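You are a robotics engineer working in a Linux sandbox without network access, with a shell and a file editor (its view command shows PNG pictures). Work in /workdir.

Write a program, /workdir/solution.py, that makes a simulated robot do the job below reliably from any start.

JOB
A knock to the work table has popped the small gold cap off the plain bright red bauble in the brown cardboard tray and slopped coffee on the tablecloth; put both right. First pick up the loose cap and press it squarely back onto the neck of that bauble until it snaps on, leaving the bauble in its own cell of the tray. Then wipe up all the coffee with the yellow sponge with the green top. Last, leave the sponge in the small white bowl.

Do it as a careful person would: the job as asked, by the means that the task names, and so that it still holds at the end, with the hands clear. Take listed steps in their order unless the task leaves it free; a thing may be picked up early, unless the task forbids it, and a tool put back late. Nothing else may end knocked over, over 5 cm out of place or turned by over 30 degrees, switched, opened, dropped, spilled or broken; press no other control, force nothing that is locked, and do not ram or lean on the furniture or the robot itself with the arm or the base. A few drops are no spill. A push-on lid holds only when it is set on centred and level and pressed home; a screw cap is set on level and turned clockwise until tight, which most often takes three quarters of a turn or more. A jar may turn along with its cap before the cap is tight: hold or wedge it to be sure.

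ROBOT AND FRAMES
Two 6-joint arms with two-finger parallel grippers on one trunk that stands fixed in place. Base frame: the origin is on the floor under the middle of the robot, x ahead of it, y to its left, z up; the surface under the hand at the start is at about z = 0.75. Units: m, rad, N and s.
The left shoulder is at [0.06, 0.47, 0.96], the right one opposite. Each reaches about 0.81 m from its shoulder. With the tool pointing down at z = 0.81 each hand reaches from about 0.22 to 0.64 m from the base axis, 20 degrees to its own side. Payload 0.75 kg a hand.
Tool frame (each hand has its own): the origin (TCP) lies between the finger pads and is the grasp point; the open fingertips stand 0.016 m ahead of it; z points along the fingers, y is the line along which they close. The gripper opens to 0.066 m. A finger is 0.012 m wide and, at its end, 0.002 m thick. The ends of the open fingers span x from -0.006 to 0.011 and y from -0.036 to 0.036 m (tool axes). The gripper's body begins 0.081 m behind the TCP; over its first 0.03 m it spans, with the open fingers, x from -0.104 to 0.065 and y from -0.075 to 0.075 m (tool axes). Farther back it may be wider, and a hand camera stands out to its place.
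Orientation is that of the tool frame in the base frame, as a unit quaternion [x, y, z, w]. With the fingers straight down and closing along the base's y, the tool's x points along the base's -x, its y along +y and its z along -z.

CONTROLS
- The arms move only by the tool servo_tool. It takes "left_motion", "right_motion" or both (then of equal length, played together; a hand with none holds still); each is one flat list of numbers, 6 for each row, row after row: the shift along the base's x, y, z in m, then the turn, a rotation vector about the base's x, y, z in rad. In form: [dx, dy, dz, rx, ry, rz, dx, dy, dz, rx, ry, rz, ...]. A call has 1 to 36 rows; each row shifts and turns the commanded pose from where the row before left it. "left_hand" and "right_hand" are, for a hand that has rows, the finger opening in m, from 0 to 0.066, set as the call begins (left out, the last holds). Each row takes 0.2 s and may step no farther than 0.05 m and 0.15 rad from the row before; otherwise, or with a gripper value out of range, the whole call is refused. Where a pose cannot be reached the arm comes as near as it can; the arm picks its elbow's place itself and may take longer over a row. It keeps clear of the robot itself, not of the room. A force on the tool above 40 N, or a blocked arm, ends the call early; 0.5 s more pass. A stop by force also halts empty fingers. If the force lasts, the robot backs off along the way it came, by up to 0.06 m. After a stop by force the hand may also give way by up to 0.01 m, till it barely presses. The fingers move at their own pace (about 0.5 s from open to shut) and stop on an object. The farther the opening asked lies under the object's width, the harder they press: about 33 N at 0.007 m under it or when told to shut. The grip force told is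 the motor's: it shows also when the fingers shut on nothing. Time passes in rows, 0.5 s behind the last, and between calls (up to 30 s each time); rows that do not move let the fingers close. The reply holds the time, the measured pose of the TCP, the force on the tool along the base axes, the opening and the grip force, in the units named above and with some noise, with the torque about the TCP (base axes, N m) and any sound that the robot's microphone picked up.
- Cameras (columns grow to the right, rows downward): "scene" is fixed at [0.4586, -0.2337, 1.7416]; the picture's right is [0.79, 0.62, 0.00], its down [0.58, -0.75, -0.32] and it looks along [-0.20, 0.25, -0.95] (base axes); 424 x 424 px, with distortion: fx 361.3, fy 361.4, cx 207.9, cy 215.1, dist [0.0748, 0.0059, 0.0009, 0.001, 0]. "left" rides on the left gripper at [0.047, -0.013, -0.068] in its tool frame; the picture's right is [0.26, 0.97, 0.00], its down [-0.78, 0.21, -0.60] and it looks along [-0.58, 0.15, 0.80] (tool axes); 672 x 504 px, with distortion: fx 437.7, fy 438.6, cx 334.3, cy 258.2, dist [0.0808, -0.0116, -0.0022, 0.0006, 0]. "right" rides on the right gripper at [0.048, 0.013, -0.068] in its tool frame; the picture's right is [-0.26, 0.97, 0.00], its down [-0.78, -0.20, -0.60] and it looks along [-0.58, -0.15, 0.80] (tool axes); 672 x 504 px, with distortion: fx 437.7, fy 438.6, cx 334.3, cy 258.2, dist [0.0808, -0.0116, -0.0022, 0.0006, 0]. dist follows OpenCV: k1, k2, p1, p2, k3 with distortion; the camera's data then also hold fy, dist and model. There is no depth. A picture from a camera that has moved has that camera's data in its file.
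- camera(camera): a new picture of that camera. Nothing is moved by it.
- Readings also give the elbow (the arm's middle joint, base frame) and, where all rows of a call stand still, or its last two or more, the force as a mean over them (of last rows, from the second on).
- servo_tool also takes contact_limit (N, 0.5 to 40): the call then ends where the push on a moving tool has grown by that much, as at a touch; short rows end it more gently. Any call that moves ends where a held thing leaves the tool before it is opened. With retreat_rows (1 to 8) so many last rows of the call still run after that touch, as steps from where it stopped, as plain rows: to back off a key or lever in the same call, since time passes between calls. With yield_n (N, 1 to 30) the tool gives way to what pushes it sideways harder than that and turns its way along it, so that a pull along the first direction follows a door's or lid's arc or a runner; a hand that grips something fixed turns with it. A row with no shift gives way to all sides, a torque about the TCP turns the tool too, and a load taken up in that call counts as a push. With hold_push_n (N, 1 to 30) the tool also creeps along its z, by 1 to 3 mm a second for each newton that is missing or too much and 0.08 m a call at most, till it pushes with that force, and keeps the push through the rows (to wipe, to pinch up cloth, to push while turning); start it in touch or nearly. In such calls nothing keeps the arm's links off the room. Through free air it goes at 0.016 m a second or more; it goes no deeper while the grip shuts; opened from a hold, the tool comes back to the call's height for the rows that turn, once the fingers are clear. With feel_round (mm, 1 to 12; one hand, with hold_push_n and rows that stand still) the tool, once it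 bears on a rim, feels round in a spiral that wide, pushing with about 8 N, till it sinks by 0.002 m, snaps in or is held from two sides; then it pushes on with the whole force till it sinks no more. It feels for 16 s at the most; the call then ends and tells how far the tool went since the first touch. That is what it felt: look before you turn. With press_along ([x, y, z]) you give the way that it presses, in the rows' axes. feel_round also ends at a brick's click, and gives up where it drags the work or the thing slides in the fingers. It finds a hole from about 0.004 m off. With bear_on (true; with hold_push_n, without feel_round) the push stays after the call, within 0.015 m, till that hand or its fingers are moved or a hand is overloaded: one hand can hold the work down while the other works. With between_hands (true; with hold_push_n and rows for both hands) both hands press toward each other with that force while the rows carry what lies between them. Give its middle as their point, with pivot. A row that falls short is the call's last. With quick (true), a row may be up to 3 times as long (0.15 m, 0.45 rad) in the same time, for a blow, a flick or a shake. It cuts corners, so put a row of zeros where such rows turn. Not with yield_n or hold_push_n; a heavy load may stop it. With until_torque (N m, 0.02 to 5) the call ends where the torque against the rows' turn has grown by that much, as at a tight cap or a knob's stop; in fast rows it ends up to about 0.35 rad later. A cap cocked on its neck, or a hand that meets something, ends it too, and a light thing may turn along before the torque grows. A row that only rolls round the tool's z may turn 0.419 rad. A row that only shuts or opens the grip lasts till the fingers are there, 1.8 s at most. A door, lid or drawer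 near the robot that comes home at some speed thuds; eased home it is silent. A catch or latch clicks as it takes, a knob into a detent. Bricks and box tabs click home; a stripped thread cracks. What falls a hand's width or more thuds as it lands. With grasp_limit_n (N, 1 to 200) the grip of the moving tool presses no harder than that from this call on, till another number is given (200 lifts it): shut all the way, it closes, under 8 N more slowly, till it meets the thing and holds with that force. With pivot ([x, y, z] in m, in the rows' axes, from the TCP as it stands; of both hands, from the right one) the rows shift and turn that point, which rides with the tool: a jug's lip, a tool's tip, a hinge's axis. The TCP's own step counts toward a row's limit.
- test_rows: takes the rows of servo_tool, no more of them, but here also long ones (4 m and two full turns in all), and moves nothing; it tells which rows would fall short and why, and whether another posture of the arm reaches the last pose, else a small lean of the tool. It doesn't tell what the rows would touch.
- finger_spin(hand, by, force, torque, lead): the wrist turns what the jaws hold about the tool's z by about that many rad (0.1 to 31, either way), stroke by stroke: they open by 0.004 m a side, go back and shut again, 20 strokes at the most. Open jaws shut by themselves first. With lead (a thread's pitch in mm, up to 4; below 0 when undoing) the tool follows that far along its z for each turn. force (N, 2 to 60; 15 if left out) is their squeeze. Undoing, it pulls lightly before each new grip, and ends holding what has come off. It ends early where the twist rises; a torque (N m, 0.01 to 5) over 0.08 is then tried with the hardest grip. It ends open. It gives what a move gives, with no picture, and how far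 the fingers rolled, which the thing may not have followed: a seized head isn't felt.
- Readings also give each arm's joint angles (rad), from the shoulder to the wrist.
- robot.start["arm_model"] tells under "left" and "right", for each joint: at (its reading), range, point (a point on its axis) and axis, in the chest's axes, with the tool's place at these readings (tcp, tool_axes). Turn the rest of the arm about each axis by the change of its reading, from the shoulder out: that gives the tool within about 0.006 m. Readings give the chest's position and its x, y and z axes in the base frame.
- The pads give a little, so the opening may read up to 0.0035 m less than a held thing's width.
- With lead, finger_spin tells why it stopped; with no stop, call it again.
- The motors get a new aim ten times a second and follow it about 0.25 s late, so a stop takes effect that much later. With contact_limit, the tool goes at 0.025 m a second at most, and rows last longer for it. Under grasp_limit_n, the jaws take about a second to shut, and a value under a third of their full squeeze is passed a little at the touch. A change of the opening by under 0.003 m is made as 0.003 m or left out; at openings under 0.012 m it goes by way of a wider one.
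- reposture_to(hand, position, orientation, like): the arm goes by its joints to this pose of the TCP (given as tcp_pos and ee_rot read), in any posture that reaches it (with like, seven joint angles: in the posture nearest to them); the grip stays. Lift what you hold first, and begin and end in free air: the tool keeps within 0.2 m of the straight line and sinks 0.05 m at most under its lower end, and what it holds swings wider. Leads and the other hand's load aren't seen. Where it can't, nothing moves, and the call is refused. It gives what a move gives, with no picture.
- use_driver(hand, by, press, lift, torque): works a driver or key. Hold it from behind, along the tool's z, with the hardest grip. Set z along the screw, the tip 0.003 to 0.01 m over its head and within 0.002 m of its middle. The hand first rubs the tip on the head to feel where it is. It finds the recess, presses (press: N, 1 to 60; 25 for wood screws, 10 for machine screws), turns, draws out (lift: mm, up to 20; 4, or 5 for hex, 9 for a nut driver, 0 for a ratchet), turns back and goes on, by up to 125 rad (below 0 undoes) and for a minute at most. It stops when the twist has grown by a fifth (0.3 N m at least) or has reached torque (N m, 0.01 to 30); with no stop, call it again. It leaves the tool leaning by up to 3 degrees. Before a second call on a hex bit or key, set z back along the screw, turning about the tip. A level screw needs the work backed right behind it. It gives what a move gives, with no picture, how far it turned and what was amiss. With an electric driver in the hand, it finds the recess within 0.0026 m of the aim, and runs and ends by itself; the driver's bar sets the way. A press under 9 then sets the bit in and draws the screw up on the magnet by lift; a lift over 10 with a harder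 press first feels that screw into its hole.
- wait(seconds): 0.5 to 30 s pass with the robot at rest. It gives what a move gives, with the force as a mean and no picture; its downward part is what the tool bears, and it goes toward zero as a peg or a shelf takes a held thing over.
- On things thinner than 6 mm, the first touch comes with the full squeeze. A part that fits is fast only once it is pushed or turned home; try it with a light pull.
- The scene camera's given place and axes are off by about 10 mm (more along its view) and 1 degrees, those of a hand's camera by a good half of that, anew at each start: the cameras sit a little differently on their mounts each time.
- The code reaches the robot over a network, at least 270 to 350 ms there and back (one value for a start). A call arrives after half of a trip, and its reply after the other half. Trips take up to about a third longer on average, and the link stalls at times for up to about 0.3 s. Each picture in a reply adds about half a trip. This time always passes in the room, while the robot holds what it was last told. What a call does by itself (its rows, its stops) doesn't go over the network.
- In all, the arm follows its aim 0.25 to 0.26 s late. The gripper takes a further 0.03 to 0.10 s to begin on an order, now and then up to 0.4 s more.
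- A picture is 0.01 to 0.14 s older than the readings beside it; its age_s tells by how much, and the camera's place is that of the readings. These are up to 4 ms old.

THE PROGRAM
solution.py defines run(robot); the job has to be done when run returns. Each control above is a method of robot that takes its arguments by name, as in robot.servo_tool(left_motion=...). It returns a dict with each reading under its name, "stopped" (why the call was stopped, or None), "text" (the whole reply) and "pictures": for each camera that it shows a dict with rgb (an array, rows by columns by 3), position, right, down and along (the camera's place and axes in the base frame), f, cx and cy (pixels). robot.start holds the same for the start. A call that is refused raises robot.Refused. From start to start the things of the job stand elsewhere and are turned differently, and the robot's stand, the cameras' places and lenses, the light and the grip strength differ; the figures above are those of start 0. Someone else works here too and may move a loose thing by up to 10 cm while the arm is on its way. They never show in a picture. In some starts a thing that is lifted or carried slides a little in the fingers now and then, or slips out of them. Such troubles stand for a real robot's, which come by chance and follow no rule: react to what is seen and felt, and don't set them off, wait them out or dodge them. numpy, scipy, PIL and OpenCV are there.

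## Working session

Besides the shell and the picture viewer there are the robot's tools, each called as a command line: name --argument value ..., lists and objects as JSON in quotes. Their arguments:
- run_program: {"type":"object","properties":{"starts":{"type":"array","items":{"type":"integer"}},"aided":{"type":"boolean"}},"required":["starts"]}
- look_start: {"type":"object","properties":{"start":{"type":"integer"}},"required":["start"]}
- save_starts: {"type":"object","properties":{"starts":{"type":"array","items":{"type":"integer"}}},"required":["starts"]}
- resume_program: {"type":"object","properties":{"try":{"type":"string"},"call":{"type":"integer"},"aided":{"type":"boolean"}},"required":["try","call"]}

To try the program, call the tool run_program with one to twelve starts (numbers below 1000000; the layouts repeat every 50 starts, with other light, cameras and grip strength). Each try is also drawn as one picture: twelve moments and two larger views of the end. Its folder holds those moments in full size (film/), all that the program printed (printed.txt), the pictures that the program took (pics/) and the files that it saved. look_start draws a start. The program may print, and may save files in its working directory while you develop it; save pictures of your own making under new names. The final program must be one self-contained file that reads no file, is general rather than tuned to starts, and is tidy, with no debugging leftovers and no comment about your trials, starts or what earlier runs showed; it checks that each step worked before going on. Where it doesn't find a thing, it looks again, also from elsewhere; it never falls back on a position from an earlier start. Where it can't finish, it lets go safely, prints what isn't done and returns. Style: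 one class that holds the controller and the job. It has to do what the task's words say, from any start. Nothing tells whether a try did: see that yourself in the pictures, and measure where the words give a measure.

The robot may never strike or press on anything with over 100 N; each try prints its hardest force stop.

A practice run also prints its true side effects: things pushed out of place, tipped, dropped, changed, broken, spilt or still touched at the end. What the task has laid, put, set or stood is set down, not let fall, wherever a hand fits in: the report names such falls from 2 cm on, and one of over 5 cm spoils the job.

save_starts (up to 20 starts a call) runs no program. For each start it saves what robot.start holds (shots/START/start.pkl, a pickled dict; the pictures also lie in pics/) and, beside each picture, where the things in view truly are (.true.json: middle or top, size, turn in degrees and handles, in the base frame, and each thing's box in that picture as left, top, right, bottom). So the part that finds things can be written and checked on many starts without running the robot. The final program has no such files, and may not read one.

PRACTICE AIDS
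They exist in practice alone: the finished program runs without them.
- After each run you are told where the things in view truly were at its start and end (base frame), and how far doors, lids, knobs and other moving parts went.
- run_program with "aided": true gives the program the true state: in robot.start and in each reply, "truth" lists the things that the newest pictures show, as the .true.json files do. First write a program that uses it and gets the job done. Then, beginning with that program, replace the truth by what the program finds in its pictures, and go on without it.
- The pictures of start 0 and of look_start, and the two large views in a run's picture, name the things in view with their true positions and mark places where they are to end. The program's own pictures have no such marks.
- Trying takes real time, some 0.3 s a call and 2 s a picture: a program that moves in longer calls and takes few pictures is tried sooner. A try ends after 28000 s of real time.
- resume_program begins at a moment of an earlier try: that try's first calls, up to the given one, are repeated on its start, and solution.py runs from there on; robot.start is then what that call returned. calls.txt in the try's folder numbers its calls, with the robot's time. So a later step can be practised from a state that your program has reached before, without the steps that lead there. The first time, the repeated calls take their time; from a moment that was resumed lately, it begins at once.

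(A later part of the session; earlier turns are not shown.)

```bash
cd /workdir; cat src/00_head.py src/05_init.py src/10_geom.py src/15_arm.py
```

```text
"""Cap the red bauble, wipe up the coffee and leave the sponge in the bowl."""
from itertools import chain, cycle
from types import SimpleNamespace

import cv2
import numpy as np
from scipy.ndimage import binary_closing, binary_fill_holes, gaussian_filter, map_coordinates
from scipy.optimize import least_squares
from scipy.spatial import cKDTree
from scipy.spatial.transform import Rotation

UP = np.array([0.0, 0.0, 1.0])
AHEAD = np.array([1.0, 0.0, 0.0])
NOWHERE = np.zeros(3)
DOWNWARD = np.diag([-1.0, 1.0, -1.0])
CROSSWISE = np.array([[0.0, 1.0, 0.0], [1.0, 0.0, 0.0], [0.0, 0.0, -1.0]])
JOINTS = [0, 1, 3, 4, 5, 6]
TABLE_Z = 0.75

# The fingers in the tool frame; y counts outward from a pad's face.
TIP = np.array([0.0036, 0.0, 0.016])
FINGER_EDGES = (
    ((0.0095, 0.0042, 0.0110), (0.0142, 0.0142, -0.0120)),
    ((0.0072, -0.0001, 0.0160), (0.0000, -0.0001, 0.0160)),
    ((-0.0020, 0.0001, 0.0140), (-0.0129, 0.0031, -0.0160)),
)
PLAY = np.array([0.003, 0.015, 0.009, 0.003, 0.005, 0.003])
STIFFNESS = np.array([120.0, 200.0, 260.0, 40.0, 37.0, 40.0])
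OPEN = 0.066
REACH = 0.59
LEAST_REACH = {"left": 0.31, "right": 0.22}
WRIST = 0.2
STRETCH = 0.6
TRAVEL_Z = 0.88
OUTLOOKS = ((0.28, 0.45), (0.28, 0.3), (0.4, 0.3), (0.4, 0.15), (0.28, 0.15), (0.28, 0.0), (0.4, 0.0))

CAP_RADIUS = 0.008
CAP_HEIGHT = 0.0085
PETAL_RADIUS = 0.009
PETAL_DROP = 0.003
BALL_RADIUS = 0.030
BALL_Z = 0.784
NECK_RISE = 0.035
CROWN_RISE = 0.033
NECK_RADIUS = 0.0066
BORE_RADIUS = 0.00615
AIMS = 0.0001 * np.array([(-11, 2, 0), (-11, 3, 0), (-7, 2, 0), (-11, 2, 0), (-15, 3, 0), (-11, 6, 0), (-11, -1, 0)])
SPONGE = (0.093, 0.0632, 0.032)
SPONGE_CORNER = 0.008
SPONGE_HOLD = 0.008
SQUEEZE = 0.030
OVERHANG = 0.024
BOWL_RADIUS = 0.050
BOWL_HEIGHT = 0.049
BOWL_LEEWAY = 0.066


class Job:
    """The controller of both arms and the steps of the job."""

    def __init__(self, robot):
        self.robot = robot
        self.now = dict(robot.start)
        self.arms = {hand: self.make_arm(hand) for hand in ("left", "right")}
        self.ball = None
        self.cap = None
        self.aims = cycle(AIMS)
        self.table = None
        self.bowl = None
        self.is_top = self.is_green
        self.sponge_handled = False
        self.snapped = False

    def run(self):
        steps = {"the cap is not on the bauble": self.cap_bauble,
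                 "the coffee is not all wiped up": self.wipe_up,
                 "the sponge is not in the bowl": self.stow_sponge,
                 "the hands are not clear": self.clear_hands}
        undone = []
        for failure, step in steps.items():
            try:
                step()
            except (RuntimeError, ValueError, cv2.error, self.robot.Refused) as trouble:
                undone.append(f"{failure} ({trouble})")
        print("Not done: " + "; ".join(undone) if undone else "Done: cap on, coffee wiped up, sponge in the bowl.")

    def clear_hands(self):
        """Set down on bare cloth whatever is still held, and stand aside."""
        for hand, arm in self.arms.items():
            if arm.laden:
                self.lose_aim(hand)
                self.set_down(hand, self.pose(hand)[0])
            self.stand_aside(hand)

    def make_arm(self, hand):
        start = self.robot.start
        model, chest = start["arm_model"][hand], np.array(start["chest position"])
        position, axes = self.reading(hand)
        view = self.as_view(start["pictures"][hand])
        mount = (axes.T @ view.axes, (view.eye - position) @ axes)
        return SimpleNamespace(
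            zero=np.array(model["at"])[JOINTS], points=np.array(model["point"])[JOINTS] + chest,
            hinges=self.unit(np.array(model["axis"])[JOINTS]), tcp=np.array(model["tcp"]) + chest,
            tool=Rotation.from_matrix(np.array(model["tool_axes"]).T).as_matrix(),
            aim=(position, axes), lag=np.c_[np.zeros(6), PLAY],
            doubt=np.tile(np.diag([0.008, 0.002]) ** 2, (6, 1, 1)),
            given_mount=mount, mount=mount, mount_views=[], fix=np.eye(3), laden=False)

    # ------------------------------------------------------------ geometry

    @staticmethod
    def turn(vector):
        return Rotation.from_rotvec(vector).as_matrix()

    @staticmethod
    def turn_of(matrix):
        return Rotation.from_matrix(matrix).as_rotvec()

    @staticmethod
    def unit(vector):
        vector = np.asarray(vector, float)
        return vector / np.maximum(np.linalg.norm(vector, axis=-1, keepdims=True), 1e-12)

    def swing(self, source, goal):
        """The shortest turn that takes one direction to another."""
        source, goal = self.unit(source), self.unit(goal)
        axis = np.cross(source, goal)
        return self.turn(self.unit(axis) * np.arctan2(np.linalg.norm(axis), source @ goal))

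    def ring(self, centre, axis, radius, count=48):
        angle = np.linspace(0, 2 * np.pi, count, endpoint=False)
        flat = np.c_[np.cos(angle), np.sin(angle), np.zeros(count)]
        return centre + radius * flat @ self.swing(UP, axis).T

    @staticmethod
    def as_view(picture):
        lens = np.array([[picture["f"], 0, picture["cx"]],
                         [0, picture.get("fy", picture["f"]), picture["cy"]], [0, 0, 1.0]])
        axes = np.array([picture["right"], picture["down"], picture["along"]], float).T
        return SimpleNamespace(rgb=np.asarray(picture["rgb"]), lens=lens,
                               dist=np.array(picture.get("dist", np.zeros(5)), float),
                               axes=Rotation.from_matrix(axes).as_matrix(),
                               eye=np.array(picture["position"], float))

    @staticmethod
    def pixels(view, points):
        local = (np.asarray(points, float) - view.eye) @ view.axes
        depth = np.maximum(local[..., 2], 1e-3)
        x, y = np.clip(local[..., 0] / depth, -2, 2), np.clip(local[..., 1] / depth, -2, 2)
        k1, k2, p1, p2, k3 = view.dist
        r2 = x * x + y * y
        bounded = np.minimum(r2, 2.0)
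        gain = 1 + bounded * (k1 + bounded * (k2 + bounded * k3))
        bent = np.stack([x * gain + 2 * p1 * x * y + p2 * (r2 + 2 * x * x),
                         y * gain + 2 * p2 * x * y + p1 * (r2 + 2 * y * y)], -1)
        return bent * np.diag(view.lens)[:2] + view.lens[:2, 2]

    def rays(self, view, pixels):
        flat = cv2.undistortPoints(np.array(pixels, float).reshape(-1, 1, 2), view.lens, view.dist)[:, 0]
        return self.unit(np.c_[flat, np.ones(len(flat))]) @ view.axes.T

    @staticmethod
    def sample(image, pixels):
        return map_coordinates(image, [pixels[..., 1], pixels[..., 0]], order=1, mode="nearest")

    @staticmethod
    def in_picture(view, pixels, margin=0):
        rows, columns = view.rgb.shape[:2]
        return np.all((pixels >= margin) & (pixels <= [columns - 1 - margin, rows - 1 - margin]), axis=-1)

    def seek_edges(self, image, pixels, normals, reach):
        """Where the image rises most steeply along each normal, and how steeply."""
        steps = np.arange(-reach - 1.5, reach + 1.51, 0.25)
        profile = self.sample(image, pixels[:, None] + steps[None, :, None] * normals[:, None])
        slope = np.gradient(profile, 0.25, axis=1)
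        peak = np.where(np.abs(steps) <= reach, slope, -np.inf).argmax(1)
        steepest = slope[np.arange(len(peak)), peak]
        weight = np.maximum(slope - 0.5 * steepest[:, None], 0) * (np.abs(steps - steps[peak, None]) <= 1.5)
        offset = (weight * steps).sum(1) / np.maximum(weight.sum(1), 1e-9)
        return pixels + offset[:, None] * normals, steepest

    def outward(self, outline):
        """The outward normals of a closed, convex outline."""
        along = np.roll(outline, -1, 0) - np.roll(outline, 1, 0)
        normals = self.unit(along[:, ::-1] * [1, -1])
        return normals * np.sign(np.sum(normals * (outline - outline.mean(0))))

    @staticmethod
    def blobs(mask, least, gap=3):
        """The connected parts of a mask as lists of pixels, the largest first."""
        kernel = cv2.getStructuringElement(cv2.MORPH_ELLIPSE, (gap, gap))
        joined = cv2.morphologyEx(mask.astype(np.uint8), cv2.MORPH_CLOSE, kernel)
        count, labels, stats, _ = cv2.connectedComponentsWithStats(joined)
        order = sorted(range(1, count), key=lambda i: -stats[i, 4])
        return [np.argwhere(labels == i)[:, ::-1].astype(float) for i in order if stats[i, 4] >= least]

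    # ------------------------------------------------------------- the arms

    def reading(self, hand):
        return (np.array(self.now[hand + "_tcp_pos"], float),
                Rotation.from_quat(self.now[hand + "_ee_rot"]).as_matrix())

    def pose(self, hand):
        """The fingertips' middle and the tool's axes, with the lean that the camera has shown."""
        position, axes = self.reading(hand)
        axes = self.arms[hand].fix @ axes
        return position + axes @ TIP, axes

    def opening(self, hand):
        return self.now[hand + "_grip_width"]

    def forward(self, arm, angles):
        rotation, shift, hinges, points = np.eye(3), np.zeros(3), [], []
        for hinge, point, angle in zip(arm.hinges, arm.points, angles - arm.zero):
            hinge, point = rotation @ hinge, rotation @ point + shift
            step = self.turn(hinge * angle)
            rotation, shift = step @ rotation, step @ (shift - point) + point
            hinges.append(hinge)
            points.append(point)
        position = rotation @ arm.tcp + shift
        jacobian = np.vstack([np.cross(hinges, position - np.array(points)).T, np.array(hinges).T])
        return position, rotation @ arm.tool, jacobian

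    def inverse(self, arm, position, axes, angles):
        for _ in range(12):
            here, facing, jacobian = self.forward(arm, angles)
            error = np.r_[position - here, self.turn_of(axes @ facing.T)]
            if np.abs(error).max() < 1e-6:
                break
            step = np.linalg.solve(jacobian.T @ jacobian + 1e-6 * np.eye(6), jacobian.T @ error)
            angles = angles + np.clip(step, -0.3, 0.3)
        return angles

    def joints(self, hand):
        coarse = np.array(self.now[hand + "_joint angles"], float)[JOINTS]
        return self.inverse(self.arms[hand], *self.reading(hand), coarse)

    def send(self, hand, aims, **options):
        """Play a list of commanded poses; False if the robot ended the call early."""
        arm = self.arms[hand]
        rows = []
        for position, axes in aims:
            step = np.r_[position - arm.aim[0], self.turn_of(axes @ arm.aim[1].T)]
            parts = 1 + int(max(np.linalg.norm(step[:3]) / 0.049, np.linalg.norm(step[3:]) / 0.148))
            rows += [step / parts] * parts
            arm.aim = (position, axes)
        for first in range(0, len(rows), 36):
            motion = [float(value) for value in np.ravel(rows[first:first + 36])]
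            self.now.update(self.robot.servo_tool(**{hand + "_motion": motion}, **options))
            self.snapped |= "snap" in self.now["text"].partition("heard:")[2]
            if self.now["stopped"]:
                self.lose_aim(hand)
                return False
        return True

    def lose_aim(self, hand):
        """After a stop the commanded pose is known only to lie near the tool."""
        arm = self.arms[hand]
        arm.aim = self.forward(arm, self.joints(hand) + arm.lag[:, 0])[:2]
        arm.doubt[:, 0, 0] += 0.012 ** 2

    def steer(self, hand, path, learn=True, rest=True, **options):
        """Lead the joints along a path, each command ahead of its joint by that joint's friction."""
        arm = self.arms[hand]
        first = before = self.joints(hand)
        lead, aims = np.zeros(6), []
        for angles in path:
            lead, before = np.clip(lead + (angles - before) / 0.0007, -1, 1), angles
            aims.append(self.forward(arm, angles + arm.lag[:, 0] + lead * arm.lag[:, 1])[:2])
        if rest:
            aims += [aims[-1]] * 3 + [self.forward(arm, path[-1] + arm.lag[:, 0])[:2]]
        if not self.send(hand, aims, **options):
            return False
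        travel = np.abs(path[-1] - first).max()
        arm.doubt += np.diag([0.0002 + 0.03 * travel, 0.0001 + 0.002 * travel]) ** 2
        for joint, miss in enumerate(path[-1] - self.joints(hand)):
            if learn and rest and abs(lead[joint]) > 0.9 and abs(miss) < 0.1:
                sense, doubt = np.array([1.0, lead[joint]]), arm.doubt[joint]
                gain = doubt @ sense / (sense @ doubt @ sense + (0.0018 + 0.01 * travel) ** 2)
                arm.lag[joint] += gain * miss
                doubt -= np.outer(gain, sense @ doubt)
        arm.lag = np.c_[np.clip(arm.lag[:, 0], -0.08, 0.08), np.clip(arm.lag[:, 1], 0.3 * PLAY, 1.8 * PLAY)]
        return True

    def follow(self, hand, poses, **options):
        """Lead the fingertips through poses, as near to them as the elbow stays bent."""
        arm, path = self.arms[hand], [self.joints(hand)]
        for tip, axes in poses:
            position, facing = tip - axes @ TIP, arm.fix.T @ axes
            wrist = position - WRIST * facing[:, 2] - arm.points[1]
            position -= self.unit(wrist) * max(np.linalg.norm(wrist) - STRETCH, 0)
            path.append(self.inverse(arm, position, facing, path[-1]))
        return self.steer(hand, path[1:], **options)

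    def line(self, start, goal, step):
        """Poses along a straight way that begins and ends gently."""
        shift, turn = goal[0] - start[0], self.turn_of(goal[1] @ start[1].T)
        count = 2 + int(max(np.linalg.norm(shift) / step, np.linalg.norm(turn) / 0.09))
        shares = (1 - np.cos(np.pi * np.arange(1, count + 1) / count)) / 2
        return [(start[0] + share * shift, self.turn(share * turn) @ start[1]) for share in shares]

    def move(self, hand, tip, axes=None, step=0.025, **options):
        start = self.pose(hand)
        goal = (np.array(tip, float), start[1] if axes is None else axes)
        return self.follow(hand, self.line(start, goal, step), **options)

    def settle(self, hand, tip, axes, tolerance, tries=5, **options):
        """Move again and again till the fingertips rest near enough to a place."""
        for _ in range(tries):
            if not self.move(hand, tip, axes, **options):
                return False
            if np.linalg.norm(self.pose(hand)[0] - tip) < tolerance:
                break
        return True

    def travel(self, hand, tip, axes=DOWNWARD, **options):
        """Go up, across above everything on the table, and down; a load that only shifts doesn't end the way."""
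        goal = (np.array(tip, float), axes)
        for _ in range(4):
            stops = [self.pose(hand), goal]
            if np.linalg.norm((goal[0] - stops[0][0])[:2]) > 0.02:
                stops[1:1] = [(np.r_[place[:2], TRAVEL_Z], facing) for place, facing in stops if place[2] < TRAVEL_Z]
            poses = [pose for leg in zip(stops, stops[1:]) for pose in self.line(*leg, 0.025)]
            if self.follow(hand, poses, **options):
                return
            if "left the tool" not in self.now["stopped"]:
                break
        raise RuntimeError("the arm was stopped on its way")

    def point(self, hand, offset):
        """The place of a point that rides with the fingertips, and how each joint moves it."""
        arm = self.arms[hand]
        position, axes, jacobian = self.forward(arm, self.joints(hand))
        lever = arm.fix @ axes @ (TIP + offset)
        return position + lever, jacobian[:3] + np.cross(jacobian[3:].T, lever).T

    def dip(self, hand, offset, height, learn=False, **options):
        """Raise or lower a point by the shoulder alone, so that friction holds the other joints still."""
        angles = self.joints(hand)
        place, jacobian = self.point(hand, offset)
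        change = np.eye(6)[1] * (height - place[2]) / jacobian[2, 1]
        return self.steer(hand, [angles + share * change for share in (0.25, 0.5, 0.75, 1)], learn=learn, **options)

    def touch(self, hand, offset, height):
        """Lower a point till it bears with a few newtons on what lies at that height."""
        lever = self.point(hand, offset)[1][2, 1]
        self.dip(hand, offset, height - np.clip(6.0 * lever ** 2 / STIFFNESS[1], 0.004, 0.006), rest=False)

    def press(self, hand, force):
        """Push against a force: each joint is asked for as much more as its share of that force bends it."""
        arm = self.arms[hand]
        bend = -force @ self.point(hand, NOWHERE)[1] / STIFFNESS
        bend[1] += arm.lag[1, 1] if force.any() else 0
        goal = self.forward(arm, self.joints(hand) + arm.lag[:, 0] + bend)[:2]
        return self.send(hand, self.line(arm.aim, goal, 1.0))

    def outreach(self, hand, place):
        """The level way from the shoulder to a place."""
        return (place - self.arms[hand].points[1]) * [1, 1, 0]

    def within(self, hand, place, reach):
        way = self.outreach(hand, place)
        return place - self.unit(way) * max(np.linalg.norm(way) - reach, 0)

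    def grip(self, hand, opening, force=None):
        options = {hand + "_hand": float(opening)}
        if force:
            options["grasp_limit_n"] = force
        self.send(hand, [self.arms[hand].aim] * (7 if force else 3), **options)
        return self.opening(hand)

    def let_go(self, hand, opening=OPEN):
        self.grip(hand, opening)
        self.arms[hand].laden = False

    def look(self, camera):
        return self.placed(self.robot.camera(camera=camera)["pictures"][camera], camera)

    def placed(self, picture, camera):
        """A picture with the best known place of its camera."""
        view = self.as_view(picture)
        if camera in self.arms:
            axes, eye = self.arms[camera].given_mount
            view.read_tool = view.axes @ axes.T
            view.tcp = view.eye - view.read_tool @ eye
            view.opening = self.opening(camera)
            self.relocate(view, camera)
        return view

    def relocate(self, view, hand):
        arm = self.arms[hand]
        view.tool = arm.fix @ view.read_tool
        view.axes = view.tool @ arm.mount[0]
        view.eye = view.tcp + view.tool @ arm.mount[1]
```

```bash
cd /workdir; cat src/30_close.py src/38_seek.py; cat devbase.py devall.py devx.py
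```

```text
    # ------------------------------------------------------ close-up finders

    @staticmethod
    def colours(view, blur=0.7):
        """Red, green and blue with the white cloth as 1, 1, 1."""
        rgb = gaussian_filter(view.rgb.astype(np.float32), (blur, blur, 0))
        pale = rgb[::4, ::4].reshape(-1, 3)
        pale = pale[pale.min(1) > 0.7 * pale.max(1)]
        grey = pale.mean(1)
        pale = pale[grey >= np.percentile(grey, 70)]
        return np.moveaxis(rgb / np.maximum(np.median(pale, axis=0), 1), 2, 0)

    def ball_outline(self, view, centre, count=96):
        way = centre - view.eye
        sine = BALL_RADIUS / np.linalg.norm(way)
        return self.pixels(view, self.ring(centre - way * sine ** 2, way, BALL_RADIUS * np.sqrt(1 - sine ** 2), count))

    def find_ball(self, view, guess, leeway, hidden):
        """The middle of the red bauble: roughly from its red, then from its pale outline."""
        red, green, blue = self.colours(view, 0.8)
        redness = (red - green) / (red + green + 0.06)
        centre = guess
        if leeway:
            blobs = self.blobs((redness > 0.25) & (blue > 0.6 * green) & ~hidden, 400, 7)
            ways = [self.unit(self.rays(view, blob[::7]).mean(0)) for blob in blobs]
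            centres = [view.eye + np.linalg.norm(guess - view.eye) * way for way in ways]
            centre = next((place for place in centres if np.linalg.norm(place - guess) < leeway + 0.02), None)
            if centre is None:
                return None
        free = 1.0 - cv2.dilate(hidden.astype(np.uint8), np.ones((7, 7), np.uint8))

        def visible(spots):
            return (self.sample(free, spots) == 1) & self.in_picture(view, spots, 4)

        def fit(spots, start):
            rays = self.rays(view, spots)
            return least_squares(
                lambda point: (np.linalg.norm(np.cross(rays, point - view.eye), axis=1) - BALL_RADIUS) / 0.00015,
                start, loss="cauchy", x_scale=0.001)

        shade = -np.log((red + green) / 2 + 0.08)
        tint = gaussian_filter(np.clip(redness, 0.1, 0.35), 1.5)
        for step, count, gap in ((3.0, 60, 3.5), (1.0, 120, 1.5))[0 if leeway else 1:]:
            outline = self.ball_outline(view, centre, count)
            normals = self.outward(outline)
            shifts = step * (np.indices((19, 19, 11)).reshape(3, -1).T - [9, 9, 5])
            spots = outline + normals * (shifts[:, :2] @ normals.T + shifts[:, 2:])[..., None]
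            rise = self.sample(shade, spots + gap * normals) - self.sample(shade, spots - gap * normals)
            inner = spots - 0.12 * (outline - outline.mean(0))
            fading = self.sample(tint, inner) - self.sample(tint, spots + gap * normals)
            spots = spots[((np.clip(rise, -0.1, 0.25) + 0.6 * fading) * visible(spots)).sum(1).argmax()]
            centre = fit(spots, centre).x
        for reach in (2.0, 1.5):
            outline = self.ball_outline(view, centre, 180)
            spots, steep = self.seek_edges(shade, outline, self.outward(outline), reach)
            keep = visible(spots) & (steep > 0.025)
            if keep.sum() < 40:
                return None
            result = fit(spots[keep], centre)
            centre = result.x
        share = np.sum(np.abs(result.fun) < 2) / len(outline)
        return SimpleNamespace(centre=centre, share=share) if share > 0.25 else None

    def find_neck(self, view, ball, hidden):
        """The way that the open neck points from the bauble's middle.

        Its far rim shows dark against the bauble's pale sheen, its near rim red against the black bore.
        """
        red, green, blue = self.colours(view, 0.7)
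        free = 1.0 - cv2.dilate(hidden.astype(np.uint8), np.ones((5, 5), np.uint8))
        toward = np.arctan2(*(view.eye - ball)[1::-1])
        arcs = []
        for image, radius, middle, span, floor in (((green + blue) / 2, NECK_RADIUS, toward + np.pi, 1.65, 0.05),
                                                   (red, BORE_RADIUS, toward, 1.2, 0.15)):
            angle = middle + np.linspace(-span, span, 36)
            arcs.append((image, radius * np.c_[np.cos(angle), np.sin(angle), 0 * angle], floor))

        def rim(leans, spokes):
            turns = self.turn(np.cross(UP, np.c_[leans, np.zeros(len(leans))]))
            return self.pixels(view, ball + (spokes + NECK_RISE * UP) @ turns.transpose(0, 2, 1))

        leans = (np.indices((51, 51)).reshape(2, -1).T - 25) * 0.015
        score = np.zeros(len(leans))
        for image, spokes, floor in arcs:
            inner, outer = rim(leans, 0.88 * spokes), rim(leans, 1.12 * spokes)
            rise = np.log((self.sample(image, outer) + floor) / (self.sample(image, inner) + floor))
            score += np.sum(np.clip(rise, -0.3, 0.6) * self.sample(free, outer), axis=1)
        lean = leans[score.argmax()]
        for reach in (2.0, 1.5):
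            found = []
            for image, spokes, floor in arcs:
                outline = rim([lean], spokes)[0]
                normals = self.unit(rim([lean], 1.1 * spokes)[0] - outline)
                spots, steep = self.seek_edges(image, outline, normals, reach)
                keep = (steep > 0.15 * floor) & (self.sample(free, spots) == 1) & self.in_picture(view, spots, 2)
                found.append((spokes[keep], spots[keep], normals[keep]))
            if min(len(part[0]) for part in found) < 10:
                return None
            spokes, spots, normals = (np.vstack(part) for part in zip(*found))
            fit = least_squares(lambda x: np.sum((rim([x], spokes)[0] - spots) * normals, axis=1), lean,
                                loss="soft_l1", f_scale=0.3, x_scale=0.02)
            lean = fit.x
        share = np.sum(np.abs(fit.fun) < 0.7) / 72
        return SimpleNamespace(axis=self.turn(np.cross(UP, [*lean, 0])) @ UP, share=share) if share > 0.3 else None

    def find_crown(self, view, ball, hidden):
        """The way from the bauble's middle to a cap that sits on it: a gold disc with no gold around it."""
        red, green, blue = self.colours(view, 1.0)
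        gold = np.clip((green - blue) / (red + 0.08), 0.05, 0.3) * (green > 0.55 * red) * ~hidden
        disc = np.vstack([self.ring(NOWHERE, UP, radius, 24) for radius in (0.003, 0.006, 0.0078, 0.0086)])
        rings = [disc, np.vstack([self.ring(NOWHERE, UP, radius, 36) for radius in (0.0100, 0.0108)])]
        lean = np.zeros(2)
        for step in (0.04, 0.006):
            leans = lean + (np.indices((33, 33)).reshape(2, -1).T - 16) * step
            turns = self.turn(np.cross(UP, np.c_[leans, np.zeros(len(leans))]))
            places = [ball + (points + CROWN_RISE * UP) @ turns.swapaxes(1, 2) for points in rings]
            inner, outer = (self.sample(gold, self.pixels(view, points)) for points in places)
            score = inner.mean(1) - outer.mean(1)
            lean = leans[score.argmax()]
        return SimpleNamespace(axis=turns[score.argmax()] @ UP) if score.max() > 0.12 else None

    def gold_blobs(self, view, least):
        red, green, blue = self.colours(view)
        gold = ((red + green) / 2 - blue > 0.27 * red + 0.03) & (green > 0.62 * red) & (green < 1.08 * red)
        return self.blobs(gold, least, 5)

    def blob_as_ball(self, view, blob, radius):
        """The middle of a roundish thing of a known radius, and how round it looks."""
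        hull = cv2.convexHull(blob.astype(np.float32))[:, 0]
        rays = self.rays(view, hull)
        facing = self.swing(UP, rays.mean(0))
        flat = rays @ facing
        flat = (flat[:, :2] / flat[:, 2:] * 1000).astype(np.float32)
        moments = cv2.moments(flat)
        area = max(moments["m00"], 1e-6)
        ray = self.unit(facing @ [moments["m10"] / area, moments["m01"] / area, 1000])
        sides = cv2.minAreaRect(flat)[1]
        return view.eye + ray * radius * 1000 / np.sqrt(area / np.pi), min(sides) / max(max(sides), 1e-6)

    def find_cap(self, view, guess, leeway):
        """The line of sight to the middle of the cap that is nearest to a guess, if one is near enough."""
        sights = []
        for blob in self.gold_blobs(view, 120):
            centre, roundness = self.blob_as_ball(view, blob, CAP_RADIUS)
            sight, distance = self.unit(centre - view.eye), np.linalg.norm(guess - view.eye)
            if roundness > 0.55 and 0.6 < np.linalg.norm(centre - view.eye) / distance < 1.3:
                sights.append((np.linalg.norm(np.cross(sight, guess - view.eye)), sight))
        miss, sight = min(sights, key=lambda item: item[0], default=(np.inf, None))
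        return sight if miss < leeway else None

    # ------------------------------------------------------------ searching

    def clearance(self, plan, free):
        """How far each place on a plan is from all that is not free."""
        return cv2.distanceTransform(np.uint8(np.pad(free, 1)), cv2.DIST_L2, 5)[1:-1, 1:-1] * plan.step

    def survey(self):
        """A picture from the scene camera with both arms out of its way; it also renews the map of the table."""
        for hand in self.arms:
            self.stand_aside(hand)
        view = self.look("scene")
        if not any(arm.laden for arm in self.arms.values()):
            self.table = self.plan(view, TABLE_Z)
            for bowl in self.spot_bowl(view)[:1]:
                self.table.cloth &= np.linalg.norm((self.table.points - bowl.centre)[..., :2], axis=-1) > BOWL_RADIUS
        return view

    def bare_spot(self, hand, near, room):
        """A near place on the cloth that is in easy reach and has that much room around it, or almost."""
        reach = np.linalg.norm(self.outreach(hand, self.table.points), axis=-1)
        clear = self.clearance(self.table, self.table.cloth) * ((reach > LEAST_REACH[hand]) & (reach < 0.52))
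        cost = self.gaps(self.table.points, near) + 15 * np.maximum(room - clear, 0)
        return self.table.points.reshape(-1, 3)[cost.argmin()]

    def way_round(self, start, goal):
        """The corner of a short way that keeps above the bare cloth for as long as it can."""
        table = self.table
        bare = self.clearance(table, table.cloth) > 0.025
        corners, cost = table.points[bare][::7], 0
        for end in (start, goal):
            cells = (np.linspace(corners, end, 40) - table.points[0, 0]) / table.step
            cost += self.gaps(corners, end) * (5 - 4 * self.sample(bare * 1.0, cells[..., 1::-1]).mean(0))
        return np.r_[corners[cost.argmin(), :2], TRAVEL_Z]

    def stand_aside(self, hand):
        """Take a hand to its own side; a laden one stays low above bare cloth."""
        side = np.sign(self.arms[hand].points[1, 1])
        place, axes = np.array([0.25, 0.5 * side, 1.03]), DOWNWARD
        if self.arms[hand].laden:
            place = np.r_[self.bare_spot(hand, [0.25, 0.5 * side, TABLE_Z], 0.08)[:2], TRAVEL_Z]
        if np.linalg.norm(self.pose(hand)[0] - place) > 0.03:
            self.travel(hand, place, axes)

    def set_down(self, hand, near):
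        """Put what a hand holds on the bare cloth; gives the place."""
        room, hold = (0.065, 0.001) if hand == "left" else (0.08, SPONGE_HOLD + 0.008)
        place = self.bare_spot(hand, near, room)
        self.travel(hand, place + (hold + 0.02) * UP)
        self.move(hand, place + (hold + 0.006) * UP, DOWNWARD)
        self.dip(hand, NOWHERE, TABLE_Z + hold - 0.003, rest=False)
        if hand == "left":
            self.press(hand, NOWHERE)
            self.let_go(hand, 0.035)
        else:
            self.leave_sponge(hand, TABLE_Z + SPONGE[2])
        self.move(hand, place + 0.06 * UP, step=0.012)
        return place

    def look_down_at(self, hand, place, height=0.15, back=0.0):
        """A picture from above, with the place between open fingers or beside shut ones; wide things need room."""
        outward = self.unit(self.outreach(hand, place)) if hand == "right" else AHEAD
        tip = np.r_[place[:2], TABLE_Z + height] - (0.01 + 0.1 * height + back) * outward
        if self.arms[hand].laden:
            tip += 0.02 * outward - 0.075 * np.cross(UP, outward)
        self.travel(hand, self.within(hand, tip, 0.56), self.facing(outward))
        view = self.look(hand)
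        self.learn_mount(hand, view)
        self.learn_lean(hand, view)
        return view

    def facing(self, way):
        """The tool's axes with the fingers down and the camera looking along a level way."""
        return self.turn(np.arctan2(way[1], way[0]) * UP) @ DOWNWARD

    def guesses(self, hand, spot):
        """Where a thing seems to be: by the scene camera, twice, and then by the hand's own from several places."""
        for _ in range(2):
            yield from spot(self.survey())[:2]
        for x, y in OUTLOOKS:
            place = np.array([x, y * np.sign(self.arms[hand].points[1, 1]), TABLE_Z])
            yield from spot(self.look_down_at(hand, place, 0.22))[:1]

    def locate(self, hand, spot, name, guess=None, back=0.0):
        """Bring a hand above a thing; gives the picture from there and the thing's patch in it."""
        known = [] if guess is None else [guess]
        places = chain(known, (patch.centre for patch in self.guesses(hand, spot)))
        for place, height in zip(places, cycle((0.15, 0.16, 0.2, 0.18))):
            for _ in range(3):
                view = self.look_down_at(hand, place, height, back)
                near = [patch for patch in spot(view) if np.linalg.norm((patch.centre - place)[:2]) < 0.15]
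                if not near:
                    break
                if np.linalg.norm((near[0].centre - place)[:2]) < 0.03:
                    return view, near[0]
                place = near[0].centre
        raise RuntimeError(f"the {name} was not found")


import pickle
np.set_printoptions(linewidth=200,suppress=True,precision=1)
class Dev(Job):
    def __init__(s,robot):
        s.views=[]; s.file=open('log.txt','w')
        for h in ('left','right'):
            if h not in robot.start.setdefault('pictures',{}): robot.start['pictures'][h]=robot.camera(camera=h)['pictures'][h]
        super().__init__(robot)
    def say(s,*a): print('t%.0f'%s.now['time_s'],*a,file=s.file,flush=True)
    def sound(s):
        return ' '.join(l for l in s.now['text'].split('\n') if not l.startswith(('left_','right_','chest','time_s','stops so far')) and 'joints allow' not in l)
    def send(s,hand,aims,**k):
        r=super().send(hand,aims,**k)
        s.say('   .',hand[0],s.pose(hand)[0]*1e3,'F',np.array(s.now[hand+'_force']),'w %.1f g %.0f'%(s.opening(hand)*1e3,s.now[hand+'_grip_force']),'q',np.round(np.array(s.now[hand+'_joint angles'])[JOINTS]*57.3).astype(int),s.sound(),s.now['stopped'] or '')
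        if s.sound(): s.say('!!',s.sound()[:150])
        return r
    def look(s,c):
        r=s.robot.camera(camera=c); s.last_truth=r.get('truth'); v=s.placed(r['pictures'][c],c); v.truth=s.last_truth; s.views.append((c,s.now['time_s'],v))
        T=s.last_truth or []
        near=[(t['name'][:8],t['centre'],t.get('tilt'),t.get('yaw')) for t in T if t['name']=='sponge' or 'cap' in t['name'] and t['centre'][2]<.8 or 'baub' in t['name'] and s.ball is not None and np.linalg.norm(np.array(t['centre'])-s.ball)<.055]
        s.say('  look',len(s.views)-1,c,near[:3] if c!='scene' else ''); return v
    def dump(s):
        for c,t,v in s.views: v.__dict__.pop('hidden',None)
        pickle.dump(s.views,open('views.pkl','wb'))
def brief(x):
    if isinstance(x,np.ndarray): return str(x*1e3) if x.size<4 else '.'
    if isinstance(x,(float,np.floating)): return '%.4g'%x
    if isinstance(x,(list,tuple)): return '('+' '.join(map(brief,x[:4]))+')'
    if isinstance(x,SimpleNamespace): return 'view' if hasattr(x,'rgb') else '{'+' '.join(k+'='+brief(v) for k,v in vars(x).items() if k in('centre','score','share','axis','way','doubt','length','width','up'))+'}'
    return getattr(x,'__name__',str(x))
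def traced(name,before=False):
    f=getattr(Job,name)
    def g(s,*a,**k):
        if before: s.say('>',name,brief(a))
        r=f(s,*a,**k)
        if not before or r is not None: s.say(name,brief(r))
        return r
    g.__name__=name; setattr(Dev,name,g)
for n in 'spot_cap spot_bauble spot_sponge spot_coffee spot_bowl find_vertical find_neck find_held sits_as_before cap_on_neck cap_on_cloth dents straddle spot_stains find_rim scene_shift has_sponge find_sponge rim_beneath clings cap_pose'.split():
    if hasattr(Job,n): traced(n)
for n in 'take_cap right_cap right_bare_neck set_upright set_down set_cap_on press_from_above press locate take_sponge wipe put_sponge carry_to_bowl tuck_in nudge bowl_is_filled leave_sponge'.split():
    if hasattr(Job,n): traced(n,True)
def _touch(s,held,mouth,deep):
    r=Job.touch_neck(s,held,mouth,deep); off=s.point('left',held)[0]-mouth
    s.say('TOUCH',r>deep,'off',off*1e3,'aim',(mouth-s.ball)*1e3,'held',held*1e3,'F',np.array(s.now['left_force'])); return r
Dev.touch_neck=_touch
def _put(s,hand,*a):
    send=s.send
    def spy(h,aims,**k):
        r=send(h,aims,**k); T=[]
        for c in (h,'scene'):
            s.look(c); T+=s.last_truth or []
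        D={t['name'][-6:]:(np.array(t['centre'])*1e3).round().astype(int).tolist() for t in T if 'bowl' in t['name'] or t['name']=='sponge'}
        s.say('PUT tip',s.pose(h)[0]*1e3,D); return r
    s.say('> put_sponge',s.bowl.centre*1e3)
    if 'truth' in s.robot.start: s.send=spy
    Job.put_sponge(s,hand,*a); s.__dict__.pop('send',None)
Dev.put_sponge=_put
import traceback
def run(robot):
    J=Dev(robot)
    try: drive(J,robot)
    except Exception as e: J.say('CRASH',traceback.format_exc()); print('CRASH',repr(e))
    finally: J.dump()
def drive(J,robot): J.run()
```

```bash
cd /workdir; cat t_pose2.py; cat src/25_plan.py; ls runs | tail -30
```

```text
import pickle,glob,re,os,sys
from job import *
np.set_printoptions(precision=1,suppress=True)
TH=float(sys.argv[1])
class K(Job):
    def cap_lie(self, view, middle):
        red, green, blue = self.colours(view)
        gold = ((red + green) / 2 - blue > TH * red + 0.02) & ~self.finger_mask(view)
        spot = self.pixels(view, middle)
        blob = min(self.blobs(gold, 120, 5), key=lambda blob: np.linalg.norm(blob.mean(0) - spot))
        sides = self.ring(NOWHERE, UP, 1.0, 32)[:, :2]
        outline, fits = (blob @ sides.T).max(0), []
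        for tilt in (0.0, 0.9, 2.06):
            for way in self.ring(NOWHERE, UP, 1.0, 48):
                axis = self.turn(tilt * np.cross(UP, way)) @ UP
                points = middle + np.vstack([self.ring(-0.006 * axis, axis, PETAL_RADIUS), self.ring(0.003 * axis, axis, 0.0073),
                                    self.ring(0.0095 * axis, np.cross(axis,np.cross(UP,way)), 0.005)])
                misfit = outline - (self.pixels(view, points) @ sides.T).max(0)
                shift = 2 * misfit @ sides / len(sides)
                sight = self.rays(view, spot + shift)[0]
                fits.append((np.std(misfit - sides @ shift), tilt, way, view.eye + sight * (middle[2] - view.eye[2]) / sight[2], misfit.mean()))
        return [min((f for f in fits if f[1]==t),key=lambda f:f[0]) for t in (0.0,.9,2.06)]
J=K.__new__(K)
for s in (300,301,303):
    V=pickle.load(open(f'runs/070_start{s}/views.pkl','rb'))
    for c,t,v in V[-7:]:
        cap=[x for x in v.truth if 'cap' in x['name'] and x['centre'][2]<.8][0]
        F=J.cap_lie(v,np.r_[cap['centre'][:2],.758]); b=min(F,key=lambda f:f[0])
        print(s,cap['tilt'],'cost',np.array([f[0] for f in F]),'best',b[1],'az',np.degrees(np.arctan2(b[2][1],b[2][0])).round(),'pos',(b[3]-cap['centre'])*1e3,'size %.1f'%b[4])
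rows=[]
for d in sorted(glob.glob('runs/076*')+glob.glob('runs/066*')+glob.glob('runs/065*')):
    V=pickle.load(open(d+'/views.pkl','rb'))
    for c,t,v in V[:14]:
        if c=='left' and abs(v.opening-.04)<.003 and .795<v.tcp[2]<.815:
            foot=J.cap_on_cloth(v,np.r_[v.tcp[:2],.75],.02)
            if foot is None: continue
            F=J.cap_lie(v,foot+.008*UP); rows.append([f[0] for f in F])
rows=np.array(rows); print(len(rows),'upright cost max',rows[:,0].max().round(2),'ratio max',(rows[:,0]/rows[:,1:].min(1)).max().round(2), np.sort(rows[:,0])[-5:])
    # -------------------------------------------------- finders, from above

    def plan(self, view, height, step=0.002, middle=(0.42, 0.0), reach=(0.30, 0.62)):
        """A picture redrawn on a level plane, in the base's x and y."""
        xs, ys = (np.arange(centre - half, centre + half, step) for centre, half in zip(middle, reach))
        points = np.stack(np.broadcast_arrays(xs[:, None], ys[None], height), -1)
        spots = self.pixels(view, points)
        seen = self.in_picture(view, spots, 2) & ((points - view.eye) @ view.axes[:, 2] > 0.02)
        if hasattr(view, "tcp"):
            seen &= self.sample(self.finger_mask(view) * 1.0, spots) == 0
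        blur = max(0.3, 0.4 * step * view.lens[0, 0] / abs(view.eye[2] - height))
        red, green, blue = (self.sample(channel, spots) for channel in self.colours(view, blur))
        high, low = np.max([red, green, blue], 0), np.min([red, green, blue], 0)
        pale = seen & (high > 0.4) & (low > 0.8 * high)
        _, labels, stats, _ = cv2.connectedComponentsWithStats(np.uint8(pale), connectivity=4)
        cloth = pale & (stats[labels, 4] * step ** 2 > 0.004)
        return SimpleNamespace(points=points, step=step, seen=seen, red=red, green=green, blue=blue, high=high,
                               cloth=cloth)

    @staticmethod
    def widened(plan, mask, margin):
        return cv2.distanceTransform(np.uint8(~mask), cv2.DIST_L2, 5) * plan.step <= margin

    def patches(self, plan, mask, least, gap=0.0):
        """The connected parts of a mask with their holes filled, measured in metres."""
        kernel = cv2.getStructuringElement(cv2.MORPH_ELLIPSE, (1 + 2 * round(gap / plan.step / 2),) * 2)
        joined = cv2.morphologyEx(np.uint8(mask & plan.seen), cv2.MORPH_CLOSE, kernel)
        count, labels, stats, _ = cv2.connectedComponentsWithStats(np.uint8(binary_fill_holes(joined)))
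        found = []
        for label in np.flatnonzero(stats[1:, 4] * plan.step ** 2 >= least) + 1:
            inside = labels == label
            points = plan.points[inside]
            corners = cv2.boxPoints(cv2.minAreaRect(np.float32(points[:, :2]))).astype(float)
            short, long = sorted(np.diff(corners[:3], axis=0), key=np.linalg.norm)
            found.append(SimpleNamespace(
                inside=inside, points=points, area=len(points) * plan.step ** 2,
                centre=np.r_[corners.mean(0), points[0, 2]], way=self.unit(np.r_[long, 0]),
                length=np.linalg.norm(long) + plan.step, width=np.linalg.norm(short) + plan.step))
        return found

    def around(self, plan, patch, near, far):
        return self.widened(plan, patch.inside, far) & ~self.widened(plan, patch.inside, near) & plan.seen

    @staticmethod
    def share(mask, region):
        return np.sum(mask & region) / max(region.sum(), 1)

    def spot_bauble(self, view):
        """Crimson patches of a bauble's size that lie in brown cardboard, the best first."""
        plan = self.plan(view, BALL_Z)
        red, green, blue = plan.red, plan.green, plan.blue
        crimson = (red > 0.12) & (green < 0.5 * red) & (green - blue < 0.1 * red)
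        brown = (red < 0.75) & (green > 0.55 * red) & (blue < 0.85 * red)
        found = []
        for patch in self.patches(plan, crimson, 0.0009, 0.008):
            if 0.04 < patch.length < 0.072 and patch.width > 0.6 * patch.length:
                patch.score = self.share(brown, self.around(plan, patch, 0.004, 0.012))
                found.append(patch)
        return sorted((patch for patch in found if patch.score > 0.3), key=lambda patch: -patch.score * patch.area)

    def spot_cap(self, view):
        """Small gold patches that lie on the bare cloth, the nearest to the bauble first."""
        plan = self.plan(view, TABLE_Z + 0.005, 0.0015)
        yellow = (plan.red + plan.green) / 2 - plan.blue
        gold = (yellow > 0.2 * plan.red + 0.03) & (plan.green > 0.62 * plan.red)
        found = []
        for patch in self.patches(plan, gold, 0.00007, 0.003):
            if 0.010 < patch.length < 0.029 and all(self.share(plan.cloth, self.around(plan, patch, *band)) > 0.5
                                                    for band in ((0.005, 0.012), (0.022, 0.034))):
                patch.score = np.percentile((yellow - (plan.red - plan.green))[patch.inside], 75)
                found.append(patch)
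        return sorted((patch for patch in found if patch.score > 0.1),
                      key=lambda patch: np.linalg.norm(patch.centre - self.ball))

    @staticmethod
    def is_green(red, green, blue):
        return (green > 0.05) & (green > 1.3 * red) & (green > 1.12 * blue)

    @staticmethod
    def is_yellow(red, green, blue):
        return (green > 0.2) & (green > 0.75 * red) & (green < 1.05 * red) & (blue < 0.6 * green)

    def is_sponge(self, *colours):
        return self.is_green(*colours) | self.is_yellow(*colours)

    def spot_sponge(self, view):
        """Patches like the sponge's top, on the cloth or on the bowl, the best first; yellow if it has rolled over."""
        plans = [self.plan(view, floor + SPONGE[2]) for floor in (TABLE_Z, TABLE_Z + BOWL_HEIGHT)]
        found = []
        for colour in (self.is_green, self.is_yellow)[:1 + self.sponge_handled]:
            patches = [patch for plan in plans
                       for patch in self.patches(plan, colour(plan.red, plan.green, plan.blue), 0.003, 0.004)]
            for patch in patches:
                patch.colour, patch.score = colour, -np.hypot(patch.length - SPONGE[0], patch.width - SPONGE[1])
            found += sorted((patch for patch in patches if patch.score > -0.02), key=lambda patch: -patch.score)
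        return found

    def spot_coffee(self, view):
        """Brown patches that lie on the bare cloth, the most coffee-like first."""
        plan = self.plan(view, TABLE_Z)
        red, green, blue = plan.red, plan.green, plan.blue
        brown = (red > 0.2) & (blue < 0.72 * red) & (green > 0.5 * red) & (green < 0.88 * red)
        found = []
        for patch in self.patches(plan, brown, 0.0008, 0.004):
            solid = patch.length < min(0.16, 2.5 * patch.width) and self.share(brown, patch.inside) > 0.55
            if solid and self.share(plan.cloth, self.around(plan, patch, 0.005, 0.015)) > 0.6:
                patch.score = np.percentile((1 - blue / np.maximum(red, 0.01))[patch.inside], 75)
                found.append(patch)
        return sorted((patch for patch in found if patch.score > 0.45), key=lambda patch: -patch.score)

    def spot_stains(self, view, spill):
        """What is left of a spill: places near it that are browner than the cloth around."""
        plan = self.plan(view, TABLE_Z, 0.002, spill.mean(0)[:2], (0.12, 0.12))
        distance = cKDTree(spill).query(plan.points)[0]
        tint = gaussian_filter(1 - plan.blue / np.maximum(plan.red, 0.05), 0.8)
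        tint -= np.median(tint[plan.cloth]) if plan.cloth.any() else 0
        found = self.patches(plan, (tint > 0.035) & (plan.high > 0.25) & (distance < 0.014), 0.00002)
        for patch in found:
            patch.score = tint[patch.inside].max()
        return found

    def spot_bowl(self, view):
        """Empty white discs of the bowl's size that brighten toward their rim all the way round, the best first."""
        plan = self.plan(view, TABLE_Z + BOWL_HEIGHT, 0.0015)
        white = plan.seen & (plan.high > 0.3) & (np.minimum(plan.green, plan.blue) > 0.8 * plan.high)
        shade = np.float32(np.where(white, plan.green, np.nan))

        def shifted(image, spoke):
            return cv2.warpAffine(image, np.c_[np.eye(2), -spoke[1::-1] / plan.step], image.shape[::-1],
                                  borderValue=np.nan)

        spokes = self.ring(NOWHERE, UP, BOWL_RADIUS, 40)
        score, shown = np.zeros((2, *shade.shape))
        for spoke in spokes:
            rim, wall, floor = (shifted(shade, share * spoke) for share in (0.976, 0.88, 0.6))
            score += np.where(np.isnan(rim + wall + floor), 0, np.clip((rim - wall) / 0.05, -1, 1))
            shown += shifted(np.float32(plan.seen), spoke) > 0.5
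        score /= np.maximum(shown, 0.8 * len(spokes))
        found = []
        for patch in self.patches(plan, score > 0.45, 0.0):
            weight = (score[patch.inside] - 0.45) ** 2
            patch.centre, patch.score = weight @ patch.points / weight.sum(), score[patch.inside].max()
            inner = plan.seen & (np.linalg.norm(plan.points - patch.centre, axis=-1) < 0.9 * BOWL_RADIUS)
            within_reach = np.linalg.norm(self.outreach("right", patch.centre)) < REACH + 0.1
            if patch.score > 0.6 and within_reach and self.share(white, inner) > 0.95:
                found.append(patch)
        return sorted(found, key=lambda patch: -patch.score)

068_start350
070_start300
070_start301
070_start302
070_start303
070_start304
071_start356
071_start357
071_start358
071_start359
071_start360
071_start361
071_start362
071_start363
071_start364
071_start365
071_start366
071_start367
072_start363
073_start363
074_start363
075_start363
076_start320
076_start355
076_start356
076_start363
076_start368
076_start369
077_start300
078_start300
```

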